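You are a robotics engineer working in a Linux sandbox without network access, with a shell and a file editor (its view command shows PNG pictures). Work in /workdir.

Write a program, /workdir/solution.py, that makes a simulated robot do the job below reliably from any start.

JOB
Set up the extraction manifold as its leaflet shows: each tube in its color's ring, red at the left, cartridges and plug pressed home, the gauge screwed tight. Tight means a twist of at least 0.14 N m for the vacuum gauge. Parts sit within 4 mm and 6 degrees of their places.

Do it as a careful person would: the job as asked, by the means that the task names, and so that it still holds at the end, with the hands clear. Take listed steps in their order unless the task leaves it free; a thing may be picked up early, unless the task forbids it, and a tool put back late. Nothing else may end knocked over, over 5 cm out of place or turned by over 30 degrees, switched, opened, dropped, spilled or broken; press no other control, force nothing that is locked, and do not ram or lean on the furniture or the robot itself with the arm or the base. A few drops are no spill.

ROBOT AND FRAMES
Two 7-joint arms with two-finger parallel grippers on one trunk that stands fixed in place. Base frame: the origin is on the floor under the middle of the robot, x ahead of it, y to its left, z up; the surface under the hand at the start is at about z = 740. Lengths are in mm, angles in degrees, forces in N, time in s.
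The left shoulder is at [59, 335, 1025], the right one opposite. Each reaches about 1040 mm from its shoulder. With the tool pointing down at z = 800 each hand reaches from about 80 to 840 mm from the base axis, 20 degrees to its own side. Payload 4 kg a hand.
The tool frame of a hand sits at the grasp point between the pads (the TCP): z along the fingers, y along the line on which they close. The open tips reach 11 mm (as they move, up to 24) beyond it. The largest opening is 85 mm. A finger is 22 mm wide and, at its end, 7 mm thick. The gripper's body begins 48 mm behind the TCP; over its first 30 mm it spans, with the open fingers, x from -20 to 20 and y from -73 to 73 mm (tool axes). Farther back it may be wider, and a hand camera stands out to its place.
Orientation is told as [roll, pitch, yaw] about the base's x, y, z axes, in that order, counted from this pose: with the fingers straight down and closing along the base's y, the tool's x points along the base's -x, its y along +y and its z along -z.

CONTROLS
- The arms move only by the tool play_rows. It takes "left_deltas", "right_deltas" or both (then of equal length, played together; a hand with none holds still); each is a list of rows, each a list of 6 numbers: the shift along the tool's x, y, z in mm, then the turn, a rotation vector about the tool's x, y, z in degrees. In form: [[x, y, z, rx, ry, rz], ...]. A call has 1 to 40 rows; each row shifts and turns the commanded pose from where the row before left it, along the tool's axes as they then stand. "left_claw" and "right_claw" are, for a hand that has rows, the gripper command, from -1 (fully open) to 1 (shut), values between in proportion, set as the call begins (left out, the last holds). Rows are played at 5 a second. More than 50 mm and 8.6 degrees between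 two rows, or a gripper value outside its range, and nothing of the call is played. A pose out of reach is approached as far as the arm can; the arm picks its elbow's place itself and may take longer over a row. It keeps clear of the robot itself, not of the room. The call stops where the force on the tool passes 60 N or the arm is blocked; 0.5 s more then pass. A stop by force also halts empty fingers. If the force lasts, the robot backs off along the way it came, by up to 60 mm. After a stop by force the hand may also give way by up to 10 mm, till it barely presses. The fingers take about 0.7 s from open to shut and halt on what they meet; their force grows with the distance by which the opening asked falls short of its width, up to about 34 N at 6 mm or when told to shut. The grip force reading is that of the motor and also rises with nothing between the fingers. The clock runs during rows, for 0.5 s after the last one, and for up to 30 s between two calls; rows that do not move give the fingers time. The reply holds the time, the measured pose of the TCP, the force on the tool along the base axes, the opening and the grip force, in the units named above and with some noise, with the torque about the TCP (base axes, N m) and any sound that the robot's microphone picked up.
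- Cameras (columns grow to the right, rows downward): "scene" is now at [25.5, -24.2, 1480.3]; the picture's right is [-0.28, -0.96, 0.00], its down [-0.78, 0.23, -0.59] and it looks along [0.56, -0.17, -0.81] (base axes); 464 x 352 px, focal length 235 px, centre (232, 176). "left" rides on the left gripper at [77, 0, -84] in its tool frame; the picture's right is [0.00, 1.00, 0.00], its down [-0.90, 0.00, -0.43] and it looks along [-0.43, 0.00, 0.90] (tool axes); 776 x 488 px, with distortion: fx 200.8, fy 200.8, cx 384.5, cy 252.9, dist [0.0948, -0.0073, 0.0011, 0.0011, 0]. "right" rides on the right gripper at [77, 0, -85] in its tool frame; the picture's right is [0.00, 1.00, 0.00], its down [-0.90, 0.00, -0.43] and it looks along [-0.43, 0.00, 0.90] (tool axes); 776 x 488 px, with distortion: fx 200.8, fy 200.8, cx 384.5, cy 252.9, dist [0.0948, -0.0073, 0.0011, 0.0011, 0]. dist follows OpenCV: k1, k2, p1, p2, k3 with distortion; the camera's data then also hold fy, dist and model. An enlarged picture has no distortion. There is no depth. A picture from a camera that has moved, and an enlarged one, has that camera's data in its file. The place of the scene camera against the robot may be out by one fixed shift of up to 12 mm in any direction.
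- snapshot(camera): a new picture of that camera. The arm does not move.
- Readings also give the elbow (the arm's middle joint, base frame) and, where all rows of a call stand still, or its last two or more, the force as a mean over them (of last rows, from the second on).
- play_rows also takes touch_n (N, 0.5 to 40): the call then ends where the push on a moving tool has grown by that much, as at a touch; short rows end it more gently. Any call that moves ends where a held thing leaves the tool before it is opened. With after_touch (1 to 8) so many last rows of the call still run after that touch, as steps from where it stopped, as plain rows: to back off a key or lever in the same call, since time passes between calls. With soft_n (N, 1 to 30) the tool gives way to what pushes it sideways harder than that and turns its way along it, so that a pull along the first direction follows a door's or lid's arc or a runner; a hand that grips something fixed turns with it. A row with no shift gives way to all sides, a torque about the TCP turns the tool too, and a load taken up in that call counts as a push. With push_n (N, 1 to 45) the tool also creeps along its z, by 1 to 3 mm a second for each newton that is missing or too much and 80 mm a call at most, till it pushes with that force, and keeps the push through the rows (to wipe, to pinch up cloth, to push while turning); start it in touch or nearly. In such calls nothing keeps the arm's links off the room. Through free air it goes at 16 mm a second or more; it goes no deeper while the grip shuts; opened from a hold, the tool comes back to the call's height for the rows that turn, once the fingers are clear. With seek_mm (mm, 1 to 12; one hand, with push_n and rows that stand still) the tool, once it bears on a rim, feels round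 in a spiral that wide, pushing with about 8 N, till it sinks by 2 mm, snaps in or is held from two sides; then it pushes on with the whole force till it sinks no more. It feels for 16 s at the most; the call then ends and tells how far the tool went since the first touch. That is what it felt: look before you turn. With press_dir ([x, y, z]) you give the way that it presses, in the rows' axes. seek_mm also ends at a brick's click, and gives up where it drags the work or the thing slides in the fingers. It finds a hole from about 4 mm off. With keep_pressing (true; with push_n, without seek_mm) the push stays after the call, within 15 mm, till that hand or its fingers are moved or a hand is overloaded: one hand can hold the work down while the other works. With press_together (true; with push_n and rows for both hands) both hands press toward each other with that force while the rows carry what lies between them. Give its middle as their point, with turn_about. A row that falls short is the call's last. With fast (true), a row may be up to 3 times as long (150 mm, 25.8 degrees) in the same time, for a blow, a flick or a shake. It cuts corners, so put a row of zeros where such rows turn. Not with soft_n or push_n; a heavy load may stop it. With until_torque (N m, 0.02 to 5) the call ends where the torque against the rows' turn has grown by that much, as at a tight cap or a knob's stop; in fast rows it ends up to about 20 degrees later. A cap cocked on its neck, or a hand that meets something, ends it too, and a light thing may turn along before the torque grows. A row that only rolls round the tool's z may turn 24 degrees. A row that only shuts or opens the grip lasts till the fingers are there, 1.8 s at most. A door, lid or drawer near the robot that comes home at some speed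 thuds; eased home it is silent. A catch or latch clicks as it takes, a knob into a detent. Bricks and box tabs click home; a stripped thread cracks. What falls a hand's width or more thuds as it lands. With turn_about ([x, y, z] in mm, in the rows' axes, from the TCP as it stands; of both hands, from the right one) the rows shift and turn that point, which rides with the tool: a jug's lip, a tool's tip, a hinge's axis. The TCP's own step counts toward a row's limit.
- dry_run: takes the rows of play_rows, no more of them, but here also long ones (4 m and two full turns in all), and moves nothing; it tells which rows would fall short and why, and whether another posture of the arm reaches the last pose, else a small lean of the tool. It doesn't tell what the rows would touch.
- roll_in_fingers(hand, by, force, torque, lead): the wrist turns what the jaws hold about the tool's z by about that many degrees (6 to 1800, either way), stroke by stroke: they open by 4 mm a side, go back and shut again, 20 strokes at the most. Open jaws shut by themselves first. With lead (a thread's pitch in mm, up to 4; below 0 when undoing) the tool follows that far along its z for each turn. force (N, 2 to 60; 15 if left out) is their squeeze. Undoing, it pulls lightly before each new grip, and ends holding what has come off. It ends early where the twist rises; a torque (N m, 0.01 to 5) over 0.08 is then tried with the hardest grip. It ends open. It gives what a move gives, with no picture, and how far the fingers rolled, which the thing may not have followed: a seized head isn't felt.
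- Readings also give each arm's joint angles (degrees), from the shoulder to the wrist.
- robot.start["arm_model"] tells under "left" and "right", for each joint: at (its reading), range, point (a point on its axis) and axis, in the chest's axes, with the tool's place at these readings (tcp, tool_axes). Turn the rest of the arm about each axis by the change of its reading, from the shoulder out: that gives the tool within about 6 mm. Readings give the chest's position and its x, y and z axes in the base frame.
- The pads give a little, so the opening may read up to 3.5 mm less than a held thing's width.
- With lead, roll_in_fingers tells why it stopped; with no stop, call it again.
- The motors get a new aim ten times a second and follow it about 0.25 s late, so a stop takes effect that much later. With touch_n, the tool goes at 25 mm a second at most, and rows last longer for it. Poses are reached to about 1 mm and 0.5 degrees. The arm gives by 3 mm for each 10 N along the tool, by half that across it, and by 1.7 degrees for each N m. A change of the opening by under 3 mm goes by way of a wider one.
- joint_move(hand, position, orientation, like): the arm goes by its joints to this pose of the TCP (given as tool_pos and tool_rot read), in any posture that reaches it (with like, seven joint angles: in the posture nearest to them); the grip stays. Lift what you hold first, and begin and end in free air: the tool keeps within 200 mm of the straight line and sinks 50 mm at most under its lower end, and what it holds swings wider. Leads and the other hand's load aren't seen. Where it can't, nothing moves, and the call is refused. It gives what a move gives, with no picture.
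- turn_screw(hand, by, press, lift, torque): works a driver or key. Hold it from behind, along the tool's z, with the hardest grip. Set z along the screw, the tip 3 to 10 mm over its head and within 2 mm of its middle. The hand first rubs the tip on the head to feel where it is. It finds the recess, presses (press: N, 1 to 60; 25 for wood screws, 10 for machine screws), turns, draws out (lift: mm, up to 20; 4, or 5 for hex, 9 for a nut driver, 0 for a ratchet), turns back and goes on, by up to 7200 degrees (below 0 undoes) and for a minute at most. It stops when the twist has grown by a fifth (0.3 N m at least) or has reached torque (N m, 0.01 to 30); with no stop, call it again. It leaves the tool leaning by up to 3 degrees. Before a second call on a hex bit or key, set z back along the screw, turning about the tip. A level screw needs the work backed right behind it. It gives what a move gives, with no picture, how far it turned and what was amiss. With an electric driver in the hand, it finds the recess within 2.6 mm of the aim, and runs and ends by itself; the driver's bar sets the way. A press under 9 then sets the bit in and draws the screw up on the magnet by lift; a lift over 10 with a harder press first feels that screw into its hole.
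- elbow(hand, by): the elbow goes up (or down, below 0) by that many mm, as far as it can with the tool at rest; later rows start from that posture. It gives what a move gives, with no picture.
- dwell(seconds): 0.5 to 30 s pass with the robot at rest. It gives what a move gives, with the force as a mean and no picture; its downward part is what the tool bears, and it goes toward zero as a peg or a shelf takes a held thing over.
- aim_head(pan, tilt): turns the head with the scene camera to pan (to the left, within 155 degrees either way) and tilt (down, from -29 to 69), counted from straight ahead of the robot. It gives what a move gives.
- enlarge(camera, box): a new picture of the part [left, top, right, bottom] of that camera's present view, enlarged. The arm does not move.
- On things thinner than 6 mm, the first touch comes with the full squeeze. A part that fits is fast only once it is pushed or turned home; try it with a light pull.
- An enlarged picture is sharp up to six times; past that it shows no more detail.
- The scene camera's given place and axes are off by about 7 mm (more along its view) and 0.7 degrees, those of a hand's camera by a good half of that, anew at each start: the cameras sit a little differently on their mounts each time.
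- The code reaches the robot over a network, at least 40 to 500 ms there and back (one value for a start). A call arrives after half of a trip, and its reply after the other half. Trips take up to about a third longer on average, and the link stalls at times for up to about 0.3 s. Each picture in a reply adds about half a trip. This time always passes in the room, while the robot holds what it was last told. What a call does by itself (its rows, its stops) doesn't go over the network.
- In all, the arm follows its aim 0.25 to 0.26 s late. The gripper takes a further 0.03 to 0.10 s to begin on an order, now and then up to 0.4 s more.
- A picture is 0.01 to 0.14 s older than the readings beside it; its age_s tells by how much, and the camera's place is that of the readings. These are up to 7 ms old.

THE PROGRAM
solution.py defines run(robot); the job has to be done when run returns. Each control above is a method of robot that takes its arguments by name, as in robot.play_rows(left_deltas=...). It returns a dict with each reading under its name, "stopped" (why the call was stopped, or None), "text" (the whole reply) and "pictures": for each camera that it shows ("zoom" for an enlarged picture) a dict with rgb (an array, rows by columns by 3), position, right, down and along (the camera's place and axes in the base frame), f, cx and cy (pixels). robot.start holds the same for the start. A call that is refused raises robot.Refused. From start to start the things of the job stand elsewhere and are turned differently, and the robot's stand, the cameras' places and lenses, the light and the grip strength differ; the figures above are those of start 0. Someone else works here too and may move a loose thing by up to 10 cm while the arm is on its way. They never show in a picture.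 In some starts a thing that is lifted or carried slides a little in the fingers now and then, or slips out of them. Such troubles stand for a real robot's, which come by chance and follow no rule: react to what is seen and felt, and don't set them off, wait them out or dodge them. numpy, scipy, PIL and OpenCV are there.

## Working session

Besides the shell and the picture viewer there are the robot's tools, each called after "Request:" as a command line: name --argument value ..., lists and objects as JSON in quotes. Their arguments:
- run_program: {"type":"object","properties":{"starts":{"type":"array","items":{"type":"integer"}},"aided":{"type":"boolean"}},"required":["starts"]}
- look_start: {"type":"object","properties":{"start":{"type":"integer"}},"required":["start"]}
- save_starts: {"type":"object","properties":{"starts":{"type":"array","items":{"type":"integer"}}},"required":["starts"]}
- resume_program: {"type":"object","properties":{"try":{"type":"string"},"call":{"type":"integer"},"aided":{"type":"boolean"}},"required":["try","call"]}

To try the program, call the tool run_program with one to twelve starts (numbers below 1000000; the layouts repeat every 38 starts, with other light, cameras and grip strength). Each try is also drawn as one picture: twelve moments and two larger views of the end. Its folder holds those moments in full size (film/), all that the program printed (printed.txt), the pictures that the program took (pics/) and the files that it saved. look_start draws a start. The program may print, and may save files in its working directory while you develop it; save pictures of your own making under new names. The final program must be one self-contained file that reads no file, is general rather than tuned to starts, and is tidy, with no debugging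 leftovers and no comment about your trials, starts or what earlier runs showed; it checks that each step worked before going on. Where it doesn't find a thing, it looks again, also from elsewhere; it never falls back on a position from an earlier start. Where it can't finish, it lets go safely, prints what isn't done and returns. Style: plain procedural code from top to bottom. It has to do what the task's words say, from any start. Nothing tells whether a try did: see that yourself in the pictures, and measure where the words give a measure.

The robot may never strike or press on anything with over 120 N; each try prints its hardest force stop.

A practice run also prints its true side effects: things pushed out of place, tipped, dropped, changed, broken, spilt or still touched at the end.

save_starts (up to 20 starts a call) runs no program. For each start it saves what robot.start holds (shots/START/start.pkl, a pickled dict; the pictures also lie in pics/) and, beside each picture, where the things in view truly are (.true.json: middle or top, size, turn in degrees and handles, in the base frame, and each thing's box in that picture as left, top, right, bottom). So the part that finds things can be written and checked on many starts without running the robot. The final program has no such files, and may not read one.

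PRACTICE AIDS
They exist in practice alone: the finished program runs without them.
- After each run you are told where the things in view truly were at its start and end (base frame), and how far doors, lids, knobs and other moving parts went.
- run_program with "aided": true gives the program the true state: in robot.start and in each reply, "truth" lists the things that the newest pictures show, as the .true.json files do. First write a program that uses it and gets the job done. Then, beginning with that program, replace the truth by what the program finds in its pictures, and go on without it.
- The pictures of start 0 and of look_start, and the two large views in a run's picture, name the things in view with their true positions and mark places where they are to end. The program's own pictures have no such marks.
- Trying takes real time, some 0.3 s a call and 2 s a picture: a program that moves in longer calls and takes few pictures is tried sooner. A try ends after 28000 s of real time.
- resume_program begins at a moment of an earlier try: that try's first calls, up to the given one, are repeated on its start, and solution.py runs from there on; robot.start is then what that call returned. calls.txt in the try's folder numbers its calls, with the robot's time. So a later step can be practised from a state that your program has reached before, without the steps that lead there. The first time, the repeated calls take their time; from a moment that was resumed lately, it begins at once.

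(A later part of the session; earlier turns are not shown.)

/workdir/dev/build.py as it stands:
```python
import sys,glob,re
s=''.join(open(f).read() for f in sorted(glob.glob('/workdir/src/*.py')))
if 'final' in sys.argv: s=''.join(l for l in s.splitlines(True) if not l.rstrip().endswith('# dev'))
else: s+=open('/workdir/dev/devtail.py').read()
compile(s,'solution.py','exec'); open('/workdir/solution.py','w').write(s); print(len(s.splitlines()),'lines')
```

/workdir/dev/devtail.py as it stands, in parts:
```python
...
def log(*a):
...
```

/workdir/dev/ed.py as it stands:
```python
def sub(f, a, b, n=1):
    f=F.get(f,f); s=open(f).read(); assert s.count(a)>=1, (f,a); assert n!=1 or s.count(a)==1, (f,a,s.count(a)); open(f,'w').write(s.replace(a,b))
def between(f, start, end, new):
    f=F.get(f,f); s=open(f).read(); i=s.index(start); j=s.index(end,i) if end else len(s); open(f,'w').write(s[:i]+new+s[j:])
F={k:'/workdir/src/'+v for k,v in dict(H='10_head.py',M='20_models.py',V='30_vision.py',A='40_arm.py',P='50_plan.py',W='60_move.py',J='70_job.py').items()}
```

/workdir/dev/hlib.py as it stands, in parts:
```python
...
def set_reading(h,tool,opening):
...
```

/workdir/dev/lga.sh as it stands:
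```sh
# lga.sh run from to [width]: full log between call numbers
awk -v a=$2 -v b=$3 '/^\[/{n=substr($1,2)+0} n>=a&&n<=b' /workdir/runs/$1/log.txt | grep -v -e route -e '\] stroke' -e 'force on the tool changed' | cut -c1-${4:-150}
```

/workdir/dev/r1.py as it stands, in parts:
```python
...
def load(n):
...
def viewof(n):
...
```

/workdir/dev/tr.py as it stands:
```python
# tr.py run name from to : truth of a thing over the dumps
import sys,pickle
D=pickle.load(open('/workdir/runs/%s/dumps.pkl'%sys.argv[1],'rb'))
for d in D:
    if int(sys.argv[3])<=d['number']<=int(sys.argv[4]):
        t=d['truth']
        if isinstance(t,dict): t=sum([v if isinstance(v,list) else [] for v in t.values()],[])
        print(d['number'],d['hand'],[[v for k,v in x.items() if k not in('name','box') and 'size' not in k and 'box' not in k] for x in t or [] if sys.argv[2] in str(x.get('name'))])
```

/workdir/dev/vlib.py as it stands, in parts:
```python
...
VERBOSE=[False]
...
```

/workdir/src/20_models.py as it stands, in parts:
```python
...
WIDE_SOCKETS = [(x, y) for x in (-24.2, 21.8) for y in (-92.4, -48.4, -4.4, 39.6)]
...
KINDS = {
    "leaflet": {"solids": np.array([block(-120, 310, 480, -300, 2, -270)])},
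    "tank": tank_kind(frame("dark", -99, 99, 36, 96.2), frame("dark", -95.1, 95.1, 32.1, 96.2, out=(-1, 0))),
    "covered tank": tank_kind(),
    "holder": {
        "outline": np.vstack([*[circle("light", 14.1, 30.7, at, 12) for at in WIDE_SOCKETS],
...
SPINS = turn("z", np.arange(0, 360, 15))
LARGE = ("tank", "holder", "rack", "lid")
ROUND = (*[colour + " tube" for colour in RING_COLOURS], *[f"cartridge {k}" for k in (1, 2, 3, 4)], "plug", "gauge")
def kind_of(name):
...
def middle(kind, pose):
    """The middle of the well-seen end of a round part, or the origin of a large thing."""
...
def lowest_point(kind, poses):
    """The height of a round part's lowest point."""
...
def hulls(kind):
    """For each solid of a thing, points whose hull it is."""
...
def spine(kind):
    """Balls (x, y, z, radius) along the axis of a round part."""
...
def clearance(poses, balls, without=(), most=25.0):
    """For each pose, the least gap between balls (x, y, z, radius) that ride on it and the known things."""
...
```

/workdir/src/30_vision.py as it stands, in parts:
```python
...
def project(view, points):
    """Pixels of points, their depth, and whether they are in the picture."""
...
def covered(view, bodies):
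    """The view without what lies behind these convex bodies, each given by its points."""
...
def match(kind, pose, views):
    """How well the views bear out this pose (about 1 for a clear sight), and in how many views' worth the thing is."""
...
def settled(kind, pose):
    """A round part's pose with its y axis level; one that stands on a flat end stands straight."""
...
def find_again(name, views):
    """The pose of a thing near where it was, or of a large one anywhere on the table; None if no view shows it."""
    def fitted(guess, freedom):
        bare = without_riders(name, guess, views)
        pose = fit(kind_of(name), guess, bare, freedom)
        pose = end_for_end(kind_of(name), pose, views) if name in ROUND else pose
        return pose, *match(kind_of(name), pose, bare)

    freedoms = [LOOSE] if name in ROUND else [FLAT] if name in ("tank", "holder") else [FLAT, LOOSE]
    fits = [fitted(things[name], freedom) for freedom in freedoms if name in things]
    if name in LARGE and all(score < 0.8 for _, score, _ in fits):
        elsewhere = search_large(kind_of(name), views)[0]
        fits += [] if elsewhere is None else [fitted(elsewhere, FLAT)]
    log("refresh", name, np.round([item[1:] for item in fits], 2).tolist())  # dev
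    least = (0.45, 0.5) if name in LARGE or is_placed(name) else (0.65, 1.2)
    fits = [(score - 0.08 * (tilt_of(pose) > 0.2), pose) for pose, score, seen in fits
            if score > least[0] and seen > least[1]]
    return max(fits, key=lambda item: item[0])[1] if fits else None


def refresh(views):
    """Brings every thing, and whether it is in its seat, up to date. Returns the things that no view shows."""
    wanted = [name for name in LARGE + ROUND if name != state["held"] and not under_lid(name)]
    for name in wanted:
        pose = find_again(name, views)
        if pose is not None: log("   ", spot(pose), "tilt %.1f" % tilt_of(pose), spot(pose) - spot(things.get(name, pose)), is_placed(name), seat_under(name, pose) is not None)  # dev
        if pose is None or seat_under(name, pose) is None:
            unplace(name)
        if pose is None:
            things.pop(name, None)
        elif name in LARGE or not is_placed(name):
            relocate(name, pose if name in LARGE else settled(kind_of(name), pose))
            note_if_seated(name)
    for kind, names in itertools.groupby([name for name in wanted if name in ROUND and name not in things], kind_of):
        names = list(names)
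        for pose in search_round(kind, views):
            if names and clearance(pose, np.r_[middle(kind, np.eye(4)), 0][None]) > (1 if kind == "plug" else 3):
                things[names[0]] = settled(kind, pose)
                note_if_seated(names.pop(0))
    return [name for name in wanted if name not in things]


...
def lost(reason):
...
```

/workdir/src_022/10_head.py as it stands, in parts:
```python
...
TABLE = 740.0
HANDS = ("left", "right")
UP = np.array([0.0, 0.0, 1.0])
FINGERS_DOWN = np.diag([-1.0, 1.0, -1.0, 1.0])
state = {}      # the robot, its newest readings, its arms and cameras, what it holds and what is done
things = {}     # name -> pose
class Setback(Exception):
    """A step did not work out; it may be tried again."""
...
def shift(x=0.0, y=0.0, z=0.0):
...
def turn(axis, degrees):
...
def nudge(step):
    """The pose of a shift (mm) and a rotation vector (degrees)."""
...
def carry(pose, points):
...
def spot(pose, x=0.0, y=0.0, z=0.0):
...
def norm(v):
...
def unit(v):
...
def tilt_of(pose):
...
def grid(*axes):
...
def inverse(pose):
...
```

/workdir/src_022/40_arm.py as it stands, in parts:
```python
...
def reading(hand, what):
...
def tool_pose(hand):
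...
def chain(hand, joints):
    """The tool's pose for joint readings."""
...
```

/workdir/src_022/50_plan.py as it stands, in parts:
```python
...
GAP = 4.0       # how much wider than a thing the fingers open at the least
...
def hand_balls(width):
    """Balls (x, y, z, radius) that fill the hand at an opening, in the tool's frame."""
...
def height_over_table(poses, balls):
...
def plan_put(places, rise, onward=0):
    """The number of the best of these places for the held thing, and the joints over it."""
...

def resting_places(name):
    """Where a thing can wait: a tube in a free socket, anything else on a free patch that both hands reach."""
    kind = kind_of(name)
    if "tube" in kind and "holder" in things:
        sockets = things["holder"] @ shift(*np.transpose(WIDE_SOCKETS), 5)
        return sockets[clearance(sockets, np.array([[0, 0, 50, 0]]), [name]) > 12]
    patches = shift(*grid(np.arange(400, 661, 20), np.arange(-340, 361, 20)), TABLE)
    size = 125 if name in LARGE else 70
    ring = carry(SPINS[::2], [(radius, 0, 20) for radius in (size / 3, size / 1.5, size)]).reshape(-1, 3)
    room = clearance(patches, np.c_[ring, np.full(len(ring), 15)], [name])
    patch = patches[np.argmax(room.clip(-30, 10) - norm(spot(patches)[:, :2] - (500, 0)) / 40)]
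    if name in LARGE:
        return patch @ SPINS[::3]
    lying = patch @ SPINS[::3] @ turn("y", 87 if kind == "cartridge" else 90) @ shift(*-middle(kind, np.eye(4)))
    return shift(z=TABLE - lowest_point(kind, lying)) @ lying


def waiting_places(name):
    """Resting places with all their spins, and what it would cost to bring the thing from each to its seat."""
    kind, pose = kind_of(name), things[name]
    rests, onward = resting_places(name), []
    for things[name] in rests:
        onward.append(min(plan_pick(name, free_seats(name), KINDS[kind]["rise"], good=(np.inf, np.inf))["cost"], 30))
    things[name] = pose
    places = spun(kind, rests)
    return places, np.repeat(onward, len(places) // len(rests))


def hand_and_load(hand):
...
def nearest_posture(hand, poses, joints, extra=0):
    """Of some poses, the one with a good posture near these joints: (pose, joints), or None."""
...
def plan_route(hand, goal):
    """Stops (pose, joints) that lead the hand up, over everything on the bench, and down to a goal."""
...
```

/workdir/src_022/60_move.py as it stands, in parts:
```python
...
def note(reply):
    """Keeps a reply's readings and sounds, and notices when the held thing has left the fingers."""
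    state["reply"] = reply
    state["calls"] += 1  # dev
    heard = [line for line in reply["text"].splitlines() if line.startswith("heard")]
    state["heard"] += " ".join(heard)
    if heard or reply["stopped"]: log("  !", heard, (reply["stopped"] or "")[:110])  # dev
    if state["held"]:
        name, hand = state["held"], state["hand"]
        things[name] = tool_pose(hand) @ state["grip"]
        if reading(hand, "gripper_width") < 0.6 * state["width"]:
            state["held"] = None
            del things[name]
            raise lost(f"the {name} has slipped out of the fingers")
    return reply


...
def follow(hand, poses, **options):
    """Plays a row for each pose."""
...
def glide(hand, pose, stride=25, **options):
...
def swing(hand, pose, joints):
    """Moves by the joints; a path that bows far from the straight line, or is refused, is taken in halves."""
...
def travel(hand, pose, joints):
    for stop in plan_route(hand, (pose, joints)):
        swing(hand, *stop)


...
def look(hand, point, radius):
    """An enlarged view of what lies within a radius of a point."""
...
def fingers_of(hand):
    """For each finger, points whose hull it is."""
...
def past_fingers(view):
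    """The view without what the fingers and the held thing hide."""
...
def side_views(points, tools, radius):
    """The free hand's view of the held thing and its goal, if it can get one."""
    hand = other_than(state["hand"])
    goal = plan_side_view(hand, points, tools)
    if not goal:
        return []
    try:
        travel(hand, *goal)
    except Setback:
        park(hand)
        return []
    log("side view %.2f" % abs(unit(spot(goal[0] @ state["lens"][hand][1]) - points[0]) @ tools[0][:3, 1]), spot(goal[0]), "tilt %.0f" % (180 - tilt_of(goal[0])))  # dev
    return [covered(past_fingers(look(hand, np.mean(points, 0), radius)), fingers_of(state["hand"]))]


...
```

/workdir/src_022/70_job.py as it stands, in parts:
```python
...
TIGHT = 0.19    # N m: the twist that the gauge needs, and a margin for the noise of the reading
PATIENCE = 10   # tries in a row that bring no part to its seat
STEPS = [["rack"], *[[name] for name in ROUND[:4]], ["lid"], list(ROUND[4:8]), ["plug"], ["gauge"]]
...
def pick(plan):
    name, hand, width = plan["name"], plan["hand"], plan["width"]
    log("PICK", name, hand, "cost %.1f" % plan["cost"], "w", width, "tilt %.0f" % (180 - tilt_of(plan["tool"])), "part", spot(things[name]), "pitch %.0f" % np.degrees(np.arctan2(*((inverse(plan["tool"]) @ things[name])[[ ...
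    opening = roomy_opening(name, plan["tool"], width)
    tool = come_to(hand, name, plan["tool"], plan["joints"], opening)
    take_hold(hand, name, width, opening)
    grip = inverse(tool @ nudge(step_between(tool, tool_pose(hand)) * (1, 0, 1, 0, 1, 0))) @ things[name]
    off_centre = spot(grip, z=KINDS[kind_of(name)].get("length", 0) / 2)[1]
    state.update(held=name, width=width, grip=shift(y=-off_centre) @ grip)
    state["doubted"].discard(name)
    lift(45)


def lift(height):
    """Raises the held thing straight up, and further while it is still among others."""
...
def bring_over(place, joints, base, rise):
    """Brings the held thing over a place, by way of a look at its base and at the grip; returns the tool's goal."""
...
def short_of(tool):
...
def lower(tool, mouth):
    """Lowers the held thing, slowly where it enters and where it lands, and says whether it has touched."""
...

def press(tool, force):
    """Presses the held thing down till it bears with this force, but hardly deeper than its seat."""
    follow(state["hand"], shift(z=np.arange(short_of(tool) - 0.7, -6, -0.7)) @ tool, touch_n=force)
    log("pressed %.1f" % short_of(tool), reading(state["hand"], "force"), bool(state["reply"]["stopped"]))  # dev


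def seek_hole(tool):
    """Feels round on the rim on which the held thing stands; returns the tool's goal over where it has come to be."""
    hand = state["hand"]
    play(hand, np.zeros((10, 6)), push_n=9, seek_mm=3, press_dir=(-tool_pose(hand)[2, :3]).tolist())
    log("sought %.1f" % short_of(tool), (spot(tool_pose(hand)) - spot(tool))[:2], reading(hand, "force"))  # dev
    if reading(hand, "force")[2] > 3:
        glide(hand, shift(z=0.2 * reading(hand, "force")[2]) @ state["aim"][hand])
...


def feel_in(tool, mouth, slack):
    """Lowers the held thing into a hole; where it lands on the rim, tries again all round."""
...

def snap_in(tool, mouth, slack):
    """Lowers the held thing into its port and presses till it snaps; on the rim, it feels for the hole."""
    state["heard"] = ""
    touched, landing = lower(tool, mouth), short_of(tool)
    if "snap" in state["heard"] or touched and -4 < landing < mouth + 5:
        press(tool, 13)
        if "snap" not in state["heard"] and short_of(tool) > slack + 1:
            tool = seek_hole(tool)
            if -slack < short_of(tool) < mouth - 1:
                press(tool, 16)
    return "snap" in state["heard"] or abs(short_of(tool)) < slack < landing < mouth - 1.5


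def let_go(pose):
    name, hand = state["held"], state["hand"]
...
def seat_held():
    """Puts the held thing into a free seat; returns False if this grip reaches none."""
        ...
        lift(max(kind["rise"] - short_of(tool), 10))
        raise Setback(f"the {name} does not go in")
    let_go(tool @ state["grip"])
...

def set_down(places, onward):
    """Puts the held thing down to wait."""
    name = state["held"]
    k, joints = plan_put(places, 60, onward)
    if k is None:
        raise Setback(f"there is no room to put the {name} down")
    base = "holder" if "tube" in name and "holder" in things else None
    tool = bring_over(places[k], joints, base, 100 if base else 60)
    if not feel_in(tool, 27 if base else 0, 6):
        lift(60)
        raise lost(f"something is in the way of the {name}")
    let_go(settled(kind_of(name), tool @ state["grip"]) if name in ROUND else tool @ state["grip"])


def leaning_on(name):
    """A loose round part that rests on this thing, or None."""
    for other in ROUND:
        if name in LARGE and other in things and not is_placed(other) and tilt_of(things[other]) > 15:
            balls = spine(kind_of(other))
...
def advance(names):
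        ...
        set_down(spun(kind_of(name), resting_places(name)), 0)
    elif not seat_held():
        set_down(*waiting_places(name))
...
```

```bash
cd /workdir; cat > dev/snaps.py <<'E'
import sys,glob,re
for d in sorted(sum([glob.glob('/workdir/runs/%s_*'%a) for a in sys.argv[1:]],[])):
    cur=None; out=[]
    for l in open(d+'/log.txt'):
        m=re.match(r'\[(\d+) \d+\] (.*)',l)
        if not m: continue
        n,t=m.groups()
        if t.startswith('PICK'): cur=t.split()[1]; pitch=t.split()[-1]
        if cur not in('cartridge','plug'): continue
        if t.startswith('lowered'): out.append('%s@%s/%s L%s'%(cur[0],n,pitch,t.split()[1]))
        elif 'snap' in t: out[-1]+=' SNAP'
        elif t.startswith(('pressed','sought')): out[-1]+=' %s%s(%s)'%(t[0],t.split()[1],re.findall(r'\[([^\]]*)\]',t)[-1].split()[-1])
    print(d[-7:],' | '.join(out))
E
python dev/snaps.py 021 022; python dev/tr.py 022_start44 plug 280 420 | cut -c1-100; python dev/tr.py 022_start41 plug 275 330 | cut -c1-100
```

```text
start17 c@221/-40 L7.0 SNAP p0.0(6.3) | c@244/-60 L7.4 SNAP p-0.5(1.2) | c@269/-90 L11.7 SNAP p1.9(1.1) | c@295/-90 L8.1 SNAP p0.0(13.2) SNAP | p@321/10 L1.0 p1.0(8.6)
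start22 c@173/-40 L7.8 SNAP p-0.0(9.1) | c@199/-60 L7.3 SNAP p-0.7(0.3) | c@229/-80 L9.0 SNAP p2.1(-0.2) | c@253/-50 L7.3 SNAP p-0.3(8.3) SNAP | p@276/-10 L0.1 p0.1(9.3)
_start6 c@173/-40 L6.5 SNAP p1.3(5.3) | c@196/-60 L6.5 SNAP p-0.6(6.3) | c@218/-70 L6.7 SNAP p-1.2(7.7)
_start8 c@183/-40 L7.9 SNAP p1.3(6.4) | c@207/-70 L7.2 SNAP p-0.7(8.4) | c@233/-80 L7.2 SNAP p-0.2(10.4) | c@259/80 L7.1 SNAP p-0.3(9.) | p@284/-5 L0.5 | p@339/-40 L1.5 | p@348/-40 L5.9 SNAP p-0.3(1.)
start38 c@175/-40 L6.7 SNAP p-0.2(7.1) | c@197/-40 L6.9 SNAP p-0.1(6.7) | c@220/-80 L8.2 SNAP p0.4(9.6) | c@245/-80 L7.1 SNAP p1.0(8.4) | p@268/120 L0.8 | p@292/50 L8.4 SNAP p0.2(9.7)
start41 c@184/-40 L7.6 SNAP p0.2(11.) | c@208/-40 L8.3 SNAP p0.8(8.3) | c@232/-60 L7.3 SNAP p-0.6(10.6) | c@257/-40 L8.2 SNAP p1.0(7.2) | p@282/-10 L0.7 p-0.0(9.9) | p@294/-10 L1.3 SNAP p0.0(12.2)
start44 c@173/-40 L6.2 SNAP p-1.1(8.) | c@199/-60 L6.9 SNAP p-1.0(9.8) | c@222/80 L7.3 SNAP p-1.3(7.4) | c@246/-70 L7.8 SNAP p0.4(6.2) | p@290/40 L6.3 p-0.7(7.7) | p@305/40 L5.6 p-0.7(6.2)
start45 c@174/-40 L7.2 SNAP p-0.3(8.2) | c@197/-40 L8.2 SNAP p-0.8(7.6) | c@221/-40 L7.2 SNAP p-0.5(7.2) | c@247/-70 L6.8 SNAP p-1.1(10.1) | p@272/-30 L4.9 SNAP p-1.5(9.5)
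start48 c@202/-40 L9.4 SNAP p-0.5(8.2) | c@225/-40 L8.2 SNAP p0.4(12.9) | c@251/-60 L10.2 SNAP p-0.2(10.4) | c@278/-70 L7.5 SNAP p-0.2(10.6) SNAP | p@304/-20 L0.7 p0.8(-0.4)
start50 c@178/-40 L7.8 SNAP p0.5(9.3) | c@205/-40 L9.3 p0.5(1.8) | c@215/-40 L9.9 p9.8(1.2) SNAP s1.7(1.) p0.8(6.2) | c@243/-90 L9.4 SNAP p1.4(8.6)
start51 c@185/-40 L7.5 SNAP p-0.2(9.8) | c@210/-60 L7.5 SNAP p0.4(10.) | c@233/70 L7.4 SNAP p-0.5(10.2) | c@259/-100 L9.5 p9.0(3.1) s0.4(0.8) p-0.1(10.8) | c@271/-100 L9.5 p9.4(1.2) SNAP s0.2(-0.5) p-0.5(6.8) SNAP | p@317/-10 L-1.3 p-1.3(5.4)
start53 c@153/70 L9.6
start55 c@221/-40 L8.2 SNAP p-0.1(1.4) | c@247/-100 L7.9 SNAP p0.5(8.6) | c@272/-50 L7.6 SNAP p0.2(8.9) | c@298/-70 L8.1 SNAP p-0.3(10.1) SNAP | p@322/-10 L-0.1 p-0.1(5.5)
start64 c@173/-40 L6.5 SNAP p-1.0(8.6) | c@228/-60 L6.3 SNAP p-1.3(11.) | c@252/-60 L6.8 SNAP p-1.0(9.6) | c@278/-70 L6.2 SNAP p-1.7(10.) | p@302/-10 L2.5 SNAP p1.2(11.)
start67 c@175/-40 L7.2 SNAP p-0.2(7.) | c@200/-50 L6.9 SNAP p-1.0(12.3) | c@235/80 L10.6 SNAP p0.8(0.6) | c@260/-50 L7.6 SNAP p-0.0(7.5) SNAP | p@285/-40 L0.3 p0.2(9.6)
start68 c@193/-40 L6.9 SNAP p1.2(7.5) | c@215/-40 L7.8 SNAP p0.5(9.) | c@239/-90 L9.3 SNAP p0.9(10.5) | c@263/-90 L7.7 SNAP p-0.4(8.2) | p@289/-90 L-1.1 | p@314/80 L8.1 SNAP p0.7(1.1)
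286 left [[[580.0, -252.0, 855.0], -21.0, 0, [840.0, 869.0]]]
287 right [[[580.0, -252.0, 855.0], -21.0, 0, [840.0, 869.0]]]
301 left [[[677.0, -225.0, 857.0], -21.0, 8, [842.0, 873.0]]]
302 right [[[677.0, -225.0, 857.0], -21.0, 8, [842.0, 873.0]]]
310 right [[[634.0, -217.0, 797.0], -16.0, 0, [782.0, 811.0]]]
317 right []
327 left [[[634.0, -217.0, 797.0], -16.0, 0, [782.0, 811.0]]]
328 right [[[634.0, -217.0, 797.0], -16.0, 0, [782.0, 811.0]]]
336 left [[[634.0, -217.0, 797.0], -16.0, 0, [782.0, 811.0]]]
337 right [[[634.0, -217.0, 797.0], -16.0, 0, [782.0, 811.0]]]
344 right [[[633.0, -217.0, 797.0], -16.0, 0, [782.0, 811.0]]]
351 right [[[633.0, -217.0, 797.0], -16.0, 0, [782.0, 811.0]]]
278 right [[[521.0, 14.0, 856.0], -4.0, 0, [842.0, 871.0]]]
279 left [[[521.0, 14.0, 856.0], -4.0, 0, [842.0, 871.0]]]
290 right [[[515.0, 5.0, 856.0], 11.0, 6, [841.0, 872.0]]]
291 left [[[515.0, 5.0, 856.0], 11.0, 6, [841.0, 872.0]]]
299 left [[[554.0, -15.0, 796.0], 11.0, 0, [781.0, 810.0]]]
305 left [[[554.0, -15.0, 796.0], 11.0, 0, [781.0, 810.0]]]
314 right [[[554.0, -15.0, 796.0], 11.0, 0, [781.0, 810.0]]]
315 left [[[554.0, -15.0, 796.0], 11.0, 0, [781.0, 810.0]]]
322 left [[[555.0, -15.0, 796.0], 11.0, 0, [781.0, 810.0]]]
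328 left [[[555.0, -15.0, 796.0], 11.0, 0, [781.0, 810.0]]]
```

```bash
cd /workdir; export OMP_NUM_THREADS=1 OPENBLAS_NUM_THREADS=1
cat > /tmp/r.py <<'E'
import sys; sys.argv=['','022_start38']
exec(open('/workdir/dev/r1.py').read())
v,d=viewof(255); goal=(d['tool'],d['joints'])
v,d=viewof(250); state['reply']['left_joint angles']=d['joints']; state['placed'].append('cartridge 3')
print(d['joints'],goal[1],spot(d['tool']),spot(goal[0]),tilt_of(d['tool']),tilt_of(goal[0]))
VERBOSE[0]=True
t=time.time(); R=plan_route('left',goal); print(time.time()-t)
for p,q in R: print(spot(p),q)
J=[d['joints'],*[q for _,q in R]]
P=chain('left',np.concatenate([np.linspace(a,b,8) for a,b in zip(J,J[1:])])); print(spot(P).round().astype(int).tolist()); print(clearance(P,hand_and_load('left'),most=40.))
E
python /tmp/r.py
```

```text
[ 68.1  69.5 -22.   64.6  93.  103.1  45.8] [ 11.9  63.4 -18.1  48.3  -5.2  56.8  61.2] [ 473.3 -164.1  926.7] [719.2  -2.  828.4] 99.29929977827717 155.89980491417143
route 7 [-78. -57. -66. -65. -58. -56. -57. -51.]
0.0868840217590332
[ 612.2    52.32 1146.17] [  8.69  36.11 -20.75  43.68  -7.09  87.31  52.6 ]
[719.2  -2.  828.4] [ 11.9  63.4 -18.1  48.3  -5.2  56.8  61.2]
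[[471, -162, 922], [513, -83, 921], [533, -23, 921], [542, 15, 929], [551, 34, 952], [566, 40, 995], [588, 43, 1060], [612, 52, 1146], [612, 52, 1146], [637, 42, 1105], [659, 33, 1062], [677, 25, 1017], [693, 18, 970], [705, 12, 923], [713, 7, 874], [718, 3, 825]]
[40.   -0.92 -9.36 16.83 37.38 40.   40.   40.   40.   40.   40.   40.   40.   40.   40.   40.  ]
```

```bash
cd /workdir; export OMP_NUM_THREADS=1 OPENBLAS_NUM_THREADS=1; python - <<'E'
exec(open('/workdir/dev/ed.py').read())
between('P','def plan_route','def plan_peek','''def raised(hand, stop, balls, height, retreat):
    """A stop above this one, nearer the shoulder and more upright if it must be: a list of one, or of none."""
    pose, joints = stop
    rise = max(height - height_over_table(pose, balls), 0)
    inward = unit((state["arm"][hand]["shoulder"] - spot(pose)) * (1, 1, 0))
    righting = unit(np.cross(pose[:3, 2], -UP)) * min(180 - tilt_of(pose), 50)
    options = grid((0, 0.3, 0.7), (0, 0.4, 1)).T
    poses = [nudge(np.r_[spot(pose) + (pull * rise + retreat) * inward + rise * UP, part * righting])
             @ shift(*-spot(pose)) @ pose for pull, part in options]
    stop = nearest_posture(hand, np.array(poses), joints, options @ (3, 5))
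    return [stop] if stop and rise + retreat > 8 else []


def tightest(hand, stops, balls):
    """By how much a route misses the room that it should keep, and the stop to raise there and its number."""
    joints = np.concatenate([np.linspace(a[1], b[1], 24) for a, b in zip(stops, stops[1:])])
    path = chain(hand, joints)
    gaps = np.minimum(clearance(path, balls, most=40.0), height_over_table(path, balls))
    points = carry(path, balls[:, :3])[..., :2]
    wanted = [min(gaps[end], 25) - 4 + norm(points - points[end]).max(-1) / 3 for end in (0, -1)]
    lack = np.minimum(np.minimum(*wanted), 40) - gaps
    k = lack.argmax()
    return max(lack[k], 0), (path[k], joints[k]), k // 24 + 1


def plan_route(hand, goal):
    """Stops (pose, joints) that lead the hand up, over everything on the bench, and down to a goal; or None."""
    balls, start = hand_and_load(hand), (tool_pose(hand), reading(hand, "joint angles"))
    if np.abs(goal[1] - start[1]).max() < 10 and tightest(hand, [start, goal], balls)[0] == 0:
        return [goal]
    routes = []
    for mending in (0, 1, 3):
        for height, retreat in ((150, 0), (200, 0), (255, 0), (255, 60), (320, 0), (320, 60), (320, 120), (380, 120)):
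            ends = [raised(hand, stop, balls, height, retreat) for stop in (start, goal)]
            stops = [start, *ends[0], *ends[1], goal]
            lack, worst, k = tightest(hand, stops, balls)
            for _ in range(mending * (lack > 0)):
                stops[k:k] = raised(hand, worst, balls, height + 40, retreat) if lack else []
                lack, worst, k = tightest(hand, stops, balls)
            routes.append((lack, stops[1:]))
            if lack == 0:
                log("route", len(routes) - 1)  # dev
                return stops[1:]
    lack, stops = min(routes, key=lambda route: route[0])
    log("route LACK %.0f" % lack)  # dev
    return stops if lack < 12 else None


''')
E
cat > dev/rt.py <<'E'
exec(open('/workdir/dev/hlib.py').read())
import collections
rng=np.random.default_rng(int(sys.argv[1])); res=collections.Counter(); LOGS=[]; T=[]
def log(*a): LOGS.append(a)
for r in sorted(glob.glob('/workdir/runs/022_*')):
    D=[d for d in pickle.load(open(r+'/dumps.pkl','rb')) if d['number']<400]
    W=max(D,key=lambda d:len(d['state']['placed'])-5*bool(d['state']['held']))
    things.clear(); things.update(W['things']); state.update(W['state']); state['held']=None
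    for h in HANDS:
        L=[d for d in D if d['hand']==h and clearance(d['tool'],hand_balls(d['opening']))>5]
        L=[d for d in L if spot(d['tool'])[2]<1000]
        for _ in range(30):
            a,b=rng.choice(len(L),2,replace=False); a,b=L[a],L[b]
            set_reading(h,a['tool'],a['opening']); state['reply'][h+'_joint angles']=a['joints']
            LOGS.clear(); t=time.time(); R=plan_route(h,(b['tool'],b['joints'])); T.append(time.time()-t)
            key=LOGS[-1] if LOGS else ('direct',); key=key[0] if len(key)==1 else key[1]//8*8 if key[1]>7 else key[1]
            res[key]+=1
            if 'LACK' in str(key): print(r[-2:],h,a['number'],b['number'],key,a['joints'].round(),b['joints'].round())
print(res,np.max(T),np.mean(T))
E
python dev/rt.py 0; python /tmp/r.py
```

```text
44 right 63 178 route LACK 2 [ 34.  49. -19.  64.  32.  81.  53.] [ -7.  45. -21.  72. -27.  75. -72.]
Counter({0: 375, 2: 197, 1: 68, 4: 33, 3: 24, 'direct': 11, 8: 9, 5: 2, 'route LACK 2': 1}) 0.7072868347167969 0.023750856187608506
[ 68.1  69.5 -22.   64.6  93.  103.1  45.8] [ 11.9  63.4 -18.1  48.3  -5.2  56.8  61.2] [ 473.3 -164.1  926.7] [719.2  -2.  828.4] 99.29929977827717 155.89980491417143
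route 4
0.060082435607910156
[ 473.3  -164.1  1163.49] [ 62.56  49.49 -36.56  43.32  87.19 107.37  83.74]
[ 650.25   33.01 1086.17] [ 10.62  42.59 -19.32  42.65  -6.44  81.96  53.98]
[719.2  -2.  828.4] [ 11.9  63.4 -18.1  48.3  -5.2  56.8  61.2]
[[471, -162, 922], [473, -168, 955], [475, -173, 989], [476, -175, 1024], [477, -175, 1058], [476, -174, 1093], [475, -170, 1128], [473, -164, 1163], [473, -164, 1163], [512, -122, 1120], [538, -84, 1085], [557, -52, 1059], [574, -27, 1045], [593, -8, 1045], [618, 11, 1058], [650, 33, 1086], [650, 33, 1086], [666, 27, 1051], [680, 21, 1015], [692, 16, 978], [702, 12, 940], [709, 8, 902], [715, 5, 864], [718, 3, 825]]
[40. 40. 40. 40. 40. 40. 40. 40. 40. 40. 40. 40. 40. 40. 40. 40. 40. 40. 40. 40. 40. 40. 40. 40.]
```

```bash
cd /workdir; export OMP_NUM_THREADS=1 OPENBLAS_NUM_THREADS=1; bash dev/lga.sh 022_start51 20 56 170 | grep -v -e '^  ' -e refresh -e search -e '\]     \['; bash dev/lga.sh 022_start44 246 251 170;  bash dev/lga.sh 022_start51 270 278 170; bash dev/lga.sh 022_start55 150 158 170; python dev/sh.py 022_start44 251; cp /tmp/m.png /tmp/a1.png;  python dev/sh.py 022_start51 278; cp /tmp/m.png /tmp/a2.png; python dev/sh.py 022_start55 158; cp /tmp/m.png /tmp/a3.png; python -c "
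from PIL import Image
I=[Image.open('/tmp/a%d.png'%k) for k in (1,2,3)]; o=Image.new('RGB',(1552,976))
for k,i in enumerate(I): o.paste(i,(k%2*776,k//2*488))
o.save('/tmp/m.png')"
```

```text
[23 66] track rack [[1.0, 1.0]] [ 0.3 -0.2  0. ] 23
[25 71] at rack [ 0.3  0.3  0.2 -0.1 -0.2  0. ] [-0.1  0.4 -0.7] opening 36.0
[26 72] grip 24.1 30.6 [ 1.3 -0.4  0.7]
[27 74] put cost 2.1
[31 83] side view 0.95 [431.3  46.9 986. ] tilt 58
[33 83] held rack [[0.93, 0.8], [0.46, 1.0]] [ 86 -18  -8  16  46  86  58  58  24  -5] 5 [ 0.2  0.  -0.8 -0.  -0.2 -0. ] 32
[33 83] track tank [[1.08, 0.47], [1.0, 0.97]] [ 0.  -0.4  0.3] 32
[36 90] lowered 79.3 off [0.9 0.4] [ 0.7 -0.1 -0.2] True
[38 94] lowered 66.4 off [-0.7 -0.5] [0.7 0.8 0.6] True
[39 96] SETBACK the rack does not go in
[39 96] put cost 2.2
[44 108] side view 0.95 [431.   46.8 986.3] tilt 58
[46 108] held rack [[0.94, 0.83], [0.54, 1.0]] [ 56 -14  -2  36  73  96  53  48  21  -7] 5 [ 0.2 -0.1  0.6  0.  -3.5 -0. ] 45
[46 108] track tank [[1.09, 0.47], [1.03, 0.97]] [-0.2  0.4  0.2] 45
[49 118] lowered 0.3 off [ 0.  -0.1] [ 0.4  0.4 -0.4] True
[53 122] confirm rack 1.01 1.00 [-1.1 -0.4  0.4  0.3  0.1 -0.1] 53
[53 122] PICK red tube right cost 2.5 w 16.0 tilt 10 part [582.  128.4 745.1] pitch -10
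[246 591] lowered 7.8 off [0.2 1. ] [0.2 0.  0.8] True
[247 595]   ! ['heard: snap'] 
[247 595] pressed 0.4 [2.1 1.1 6.2] False
[251 600] confirm cartridge 4 0.59 1.00 [ 0.2  0.5 -0.8 -0.3 -0.1  0. ] 251
[251 600] SETBACK the cartridge 4 may not sit in its place
[271 594] lowered 9.5 off [-0.2  0.1] [ 0.8 -0.3  2.4] True
[272 597] pressed 9.4 [ 0.5 -1.1  1.2] True
[273 608]   ! ['heard: snap'] stopped in row 10 (left hand): it sank and bears again, or is held from two sides; the commanded pose is now t
[273 608] sought 0.2 [3.2 5.7] [-0.4 -0.6 -0.5]
[274 610] pressed -0.5 [-0.8  1.8  6.8] False
[278 614] confirm cartridge 1 0.31 1.00 [-0.6 -0.5  0.8  0.1  0.1  0. ] 278
[278 614] SETBACK the cartridge 1 may not sit in its place
[152 355] confirm blue tube 1.12 1.00 [ 0.4 -1.  -0.4 -0.5 -0.3  0. ] 152
[152 355] PICK lid right cost 0.7 w 26.0 tilt 0 part [ 669.5 -114.1  739.9] pitch -0
[158 370] track lid [[0.06, 0.91]] [2.  0.2 0. ] 158
[158 370] SETBACK the lid is not where it was
(487, 776, 3)
(487, 776, 3)
(487, 776, 3)
```

View /tmp/m.png

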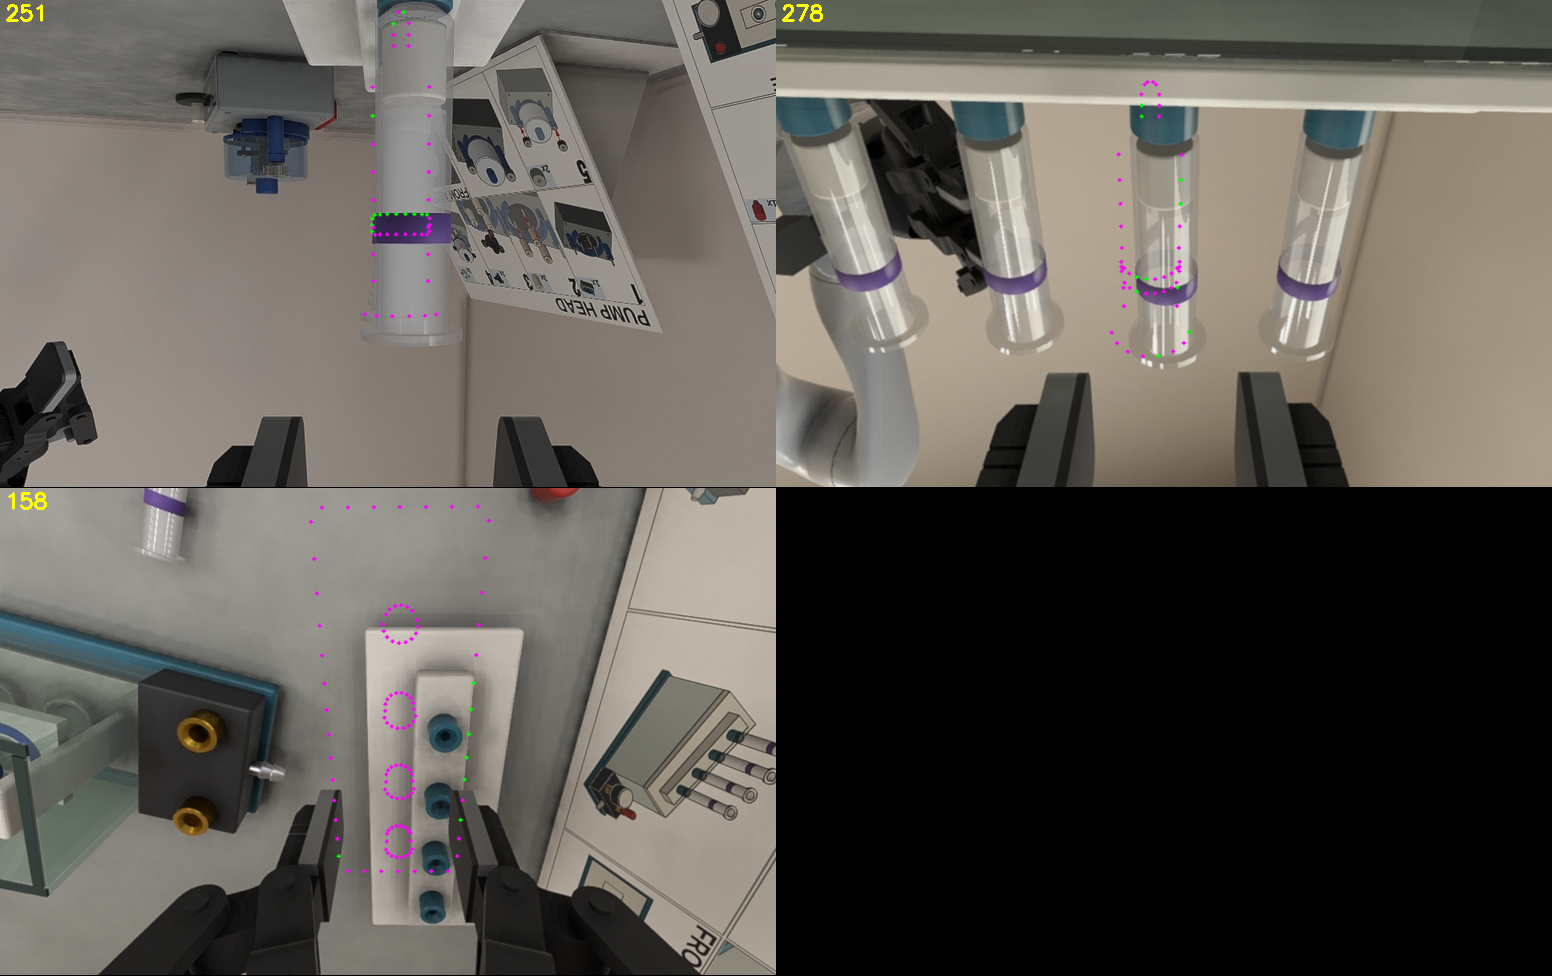

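```bash
cd /workdir; export OMP_NUM_THREADS=1 OPENBLAS_NUM_THREADS=1; python - <<'E'
exec(open('/workdir/dev/ed.py').read())
# routes
sub('P','gaps = np.minimum(clearance(path, balls, most=40.0), height_over_table(path, balls))\n    points','gaps = np.minimum(clearance(path, balls, most=40.0), height_over_table(path, balls) * 0.3)\n    points')
sub('W','''    for stop in plan_route(hand, (pose, joints)):
        swing(hand, *stop)''','''    route = plan_route(hand, (pose, joints))
    if not route:
        glide(hand, shift(z=50) @ tool_pose(hand), touch_n=3)
        raise Setback("there is no clear way for the hand")
    for stop in route:
        swing(hand, *stop)''')
sub('W','''    state["heard"] += " ".join(heard)
''','''    state["heard"] += " ".join(heard)
    state["stale"] |= any("thud" in line for line in heard)
''')
# side view
sub('W','''    return [covered(past_fingers(look(hand, np.mean(points, 0), radius)), fingers_of(state["hand"]))]''','''    view = past_fingers(look(hand, np.mean(points, 0), radius))
    nearer = [name for name in state["placed"] if "cartridge" in name
              and project(view, spot(things[name], z=40))[1] < project(view, points[0])[1]]
    bodies = [carry(things[name], hull) for name in nearer for hull in hulls("cartridge")]
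    return [covered(view, bodies + fingers_of(state["hand"]))]''')
# resting
between('P','def resting_places','def waiting_places','''def free_patch(name):
    """A place on the table, within both hands' reach, that has room for a thing."""
    patches = shift(*grid(np.arange(400, 661, 20), np.arange(-340, 361, 20)), TABLE)
    size = 125 if name in LARGE else 70
    ring = carry(SPINS[::2], [(radius, 0, 20) for radius in (size / 3, size / 1.5, size)]).reshape(-1, 3)
    room = clearance(patches, np.c_[ring, np.full(len(ring), 15)], [name]).clip(-30, 10)
    whim = state["chance"].random(len(room)) * state["attempt"]
    return patches[np.argmax(room + whim - norm(spot(patches)[:, :2] - (500, 0)) / 40)]


def resting_places(name):
    """Where a thing can wait: a tube in a free socket, anything else on the table."""
    kind = kind_of(name)
    if "tube" in kind and "holder" in things:
        sockets = things["holder"] @ shift(*np.transpose(WIDE_SOCKETS), 5)
        return sockets[clearance(sockets, np.array([[0, 0, 50, 0]]), [name]) > 12]
    places = free_patch(name) @ SPINS[::3]
    if name in LARGE:
        return places
    lying = places @ turn("y", 87 if kind == "cartridge" else 90) @ shift(*-middle(kind, np.eye(4)))
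    return shift(z=TABLE - lowest_point(kind, lying)) @ lying


def makeshift_places(name):
    """Poses as near the table as any grip can bring a round part, and how far it would sink from each."""
    kind, patch = kind_of(name), free_patch(name)
    heading, pitch = grid(range(0, 360, 30), range(-60, 61, 6))
    poses = turn("z", heading) @ turn("y", pitch) @ FINGERS_DOWN @ state["grip"]
    poses = shift(*(spot(patch) - middle(kind, poses)).T) @ poses
    fingers = height_over_table(poses @ inverse(state["grip"]), hand_balls(state["width"] + 2 * GAP))
    poses = shift(z=-np.minimum(lowest_point(kind, poses) - TABLE, fingers - 2)) @ poses
    return poses, spot(poses, z=KINDS[kind]["length"] / 2)[:, 2] - TABLE


''')
between('J','def set_down','def leaning_on','''def set_down(places, onward):
    """Puts the held thing down to wait."""
    name = state["held"]
    base = "holder" if "tube" in name and "holder" in things else None
    k, joints = plan_put(places, 60, onward)
    if k is None and name in ROUND:
        base, (places, falls) = None, makeshift_places(name)
        k, joints = plan_put(places, 60, falls / 3)
    if k is None:
        raise Setback(f"there is no room to put the {name} down")
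    tool = bring_over(places[k], joints, base, 100 if base else 60)
    if not (feel_in(tool, 27, 6) if base else feel_in(tool, 10, 16)):
        lift(60)
        raise lost(f"something is in the way of the {name}")
    let_go(settled(kind_of(name), tool @ state["grip"]) if name in ROUND else tool @ state["grip"])


''')
between('J','def press(','def seek_hole','''def press(tool, force):
    """Presses the held thing down till it bears with this force, but no further than the arm gives at its seat."""
    follow(state["hand"], shift(z=np.arange(short_of(tool) - 0.7, -0.5 * force, -0.7)) @ tool, touch_n=force)
    log("pressed %.1f" % short_of(tool), reading(state["hand"], "force"), bool(state["reply"]["stopped"]))  # dev


''')
between('J','def snap_in','def let_go','''def snap_in(tool, mouth, slack):
    """Lowers the held thing into its port and presses till it snaps; on the rim, it feels for the hole."""
    state["heard"] = ""
    if lower(tool, mouth) and -4 < short_of(tool) < mouth + 5 and "snap" not in state["heard"]:
        press(tool, 12)
        if "snap" not in state["heard"] and short_of(tool) > slack + 1:
            tool = seek_hole(tool)
        if "snap" not in state["heard"] and -slack - 0.5 < short_of(tool) < mouth - 1:
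            press(tool, 17)
    note(state["robot"].dwell(seconds=0.5))
    return "snap" in state["heard"]


''')
# survey with one hand
sub('V','''    return max(fits, key=lambda item: item[0])[1] if fits else None''','''    if clear:
        return max(clear, key=lambda item: item[0])[1]
    unrefuted = any(seen < 0.4 or score > 0.65 for _, score, seen in fits[:1])
    return things[name] if state["held"] and name in things and unrefuted else None''')
sub('V','''    fits = [(score - 0.08 * (tilt_of(pose) > 0.2), pose) for pose, score, seen in fits
            if score > least[0] and seen > least[1]]''','''    clear = [(score - 0.08 * (tilt_of(pose) > 0.2), pose) for pose, score, seen in fits
             if score > least[0] and seen > least[1]]''')
sub('V','''            if names and clearance(pose, np.r_[middle(kind, np.eye(4)), 0][None]) > (1 if kind == "plug" else 3):''','''            room = clearance(pose, np.r_[middle(kind, np.eye(4)), 0][None])
            if names and room > (1 if kind == "plug" else 3) and clearance(pose, spine(kind), LARGE) > -6:''')
E
python dev/rt.py 1; sed -n '/^def lower/,/^def press/p' src/70_job.py
```

```text
Counter({0: 328, 2: 197, 1: 125, 4: 29, 3: 26, 'direct': 9, 8: 3, 7: 2, 5: 1}) 0.1913127899169922 0.02602319982316759
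def lower(tool, mouth):
    """Lowers the held thing, slowly where it enters and where it lands, and says whether it has touched."""
    hand = state["hand"]
    if short_of(tool) < mouth + 14 or not glide(hand, shift(z=mouth + 12) @ tool, touch_n=4)["stopped"]:
        heights = np.r_[np.arange(mouth + 11, mouth - 5, -1.4), np.arange(mouth - 6, 5, -20), np.arange(5, -5, -1.2)]
        heights = heights[(heights == np.minimum.accumulate(heights)) & (heights > -5) & (heights < short_of(tool))]
        follow(hand, shift(z=heights) @ tool, touch_n=2.5)
    log("lowered %.1f" % short_of(tool), "off", (spot(tool_pose(hand)) - spot(tool))[:2], reading(hand, "force"), bool(state["reply"]["stopped"]))  # dev
    return bool(state["reply"]["stopped"])


def press(tool, force):
```

```bash
cd /workdir; export OMP_NUM_THREADS=1 OPENBLAS_NUM_THREADS=1; python - <<'E'
exec(open('/workdir/dev/ed.py').read())
sub('J','''    if lower(tool, mouth) and -4 < short_of(tool) < mouth + 5 and "snap" not in state["heard"]:''','''    if lower(tool, mouth) and -4 < short_of(tool) < mouth + 5 or "snap" in state["heard"]:''')
sub('J','PATIENCE = 10 ','PATIENCE = 14 ')
sub('J','state.update(held=name, width=width, grip=shift(y=-off_centre) @ grip)','state.update(held=name, width=width, grip=shift(y=-off_centre) @ grip, misses=0)')
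sub('J','''        raise Setback(f"the {name} does not go in")''','''        state["misses"] += 1
        raise Setback(f"the {name} does not go in")''')
sub('J','    elif not seat_held():','    elif state["misses"] >= 3 or not seat_held():')
E
cat > /tmp/r.py <<'E'
import sys; sys.argv=['',sys.argv[1],sys.argv[2]]
exec(open('/workdir/dev/r1.py').read())
VERBOSE[0]=True
v,d=viewof(int(sys.argv[2])); h=d['hand']; state['reply'][h+'_joint angles']=d['joints']
state['grip']=inverse(d['tool'])@[p for n,p in d['fits'] if n==state['held']][0]
for g in (0,20,45,80):
    G=state['grip']; pads=shift(z=15); state['grip']=pads@turn('y',g)@inverse(pads)@G
    t=time.time(); P,f=makeshift_places(state['held']); k,j=plan_put(P,60,f/3); print(g,k,f[k],tilt_of(P[k]),spot(P[k]),180-tilt_of(P[k]@inverse(state['grip'])),time.time()-t)
    state['grip']=G
E
python /tmp/r.py 022_start50 265; python /tmp/r.py 022_start53 150; python /tmp/r.py 022_start38 317; python /tmp/r.py 022_start38 57; python dev/build.py; python dev/p1.py 8 15
```

```text
put cost 4.8
0 182 12.574099704912442 92.42076590738853 [505.47  64.13 754.16] 24.0 0.16387224197387695
put cost 3.9
20 157 10.031244818885284 88.42076594756601 [524.15  45.5  749.  ] 0.0 0.17043423652648926
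put cost 4.8
45 132 12.219249634222024 89.42076593752245 [531.    20.01 751.84] 23.99999999999997 0.16294646263122559
put cost 7.2
80 191 19.358311053114562 100.42076582591595 [479.99  70.16 766.14] 48.0 0.16656017303466797
put cost 4.1
0 91 10.526694237912125 89.20273796313806 [394.67  24.26 750.  ] 17.99999999999997 0.15643596649169922
put cost 4.9
20 68 12.591039301988417 81.2027980877344 [420.2   30.4  746.86] 30.0 0.15558910369873047
put cost 6.4
45 171 17.453658075492854 68.20290274248326 [396.15 -60.91 743.53] 41.99999999999997 0.16127681732177734
put cost 9.2
80 59 25.25214429056996 50.79761617294092 [400.41 -54.32 741.55] 41.99999999999997 0.15914440155029297
put cost 5.9
0 99 15.11517624019507 47.4704801152349 [409.   -15.63 742.95] 30.0 0.1670234203338623
put cost 5.5
20 96 15.20142486174666 49.470478924173214 [409.29 -16.12 743.5 ] 12.000000000000028 0.15949201583862305
put cost 5.5
45 155 15.425934834674536 50.47047835509148 [416.36   9.42 743.97] 12.000000000000028 0.16231846809387207
put cost 6.0
80 66 16.47668425081224 55.47047573310885 [399.98 -20.17 746.27] 41.99999999999997 0.1643233299255371
put cost 11.3
0 227 29.29330769649914 52.22767406263828 [379.87  74.93 746.32] 41.99999999999997 0.17786622047424316
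put cost 7.9
20 102 15.482604166936994 78.22766653945172 [424.93  -3.26 747.83] 48.0 0.16846370697021484
put cost 5.0
45 99 11.092140811373838 85.22766488048566 [425.38  -4.03 747.97] 30.0 0.17198395729064941
put cost 3.6
80 94 8.724835581453476 90.2276637190101 [425.47  -4.18 748.87] 1.2074182791366184e-06 0.17647838592529297
1808 lines
8 miss [] 0s: rac:r2.7/0 red:r2.9/-20 yel:r2.0/-10 gre:l2.5/-10 blu:l2.1/-10 lid:r2.6/-16 car:r2.4/-40 car:r3.4/-70 car:r4.7/80 car:r5.3/-70 plu:INF(15.2) gau:l2.8/-10 screw:l60/8 22s
15 miss [] 0s: rac:r2.8/0 red:r3.0/-30 yel:r2.2/-10 gre:r2.6/-30 blu:r2.2/-20 LEAN4.9 lid:r1.7/-16 car:r2.1/-40 car:r2.5/-40 car:r3.2/-20F car:l4.1/70 plu:r3.8/-40 gau:r3.2/40 screw:r60/8 29s
```

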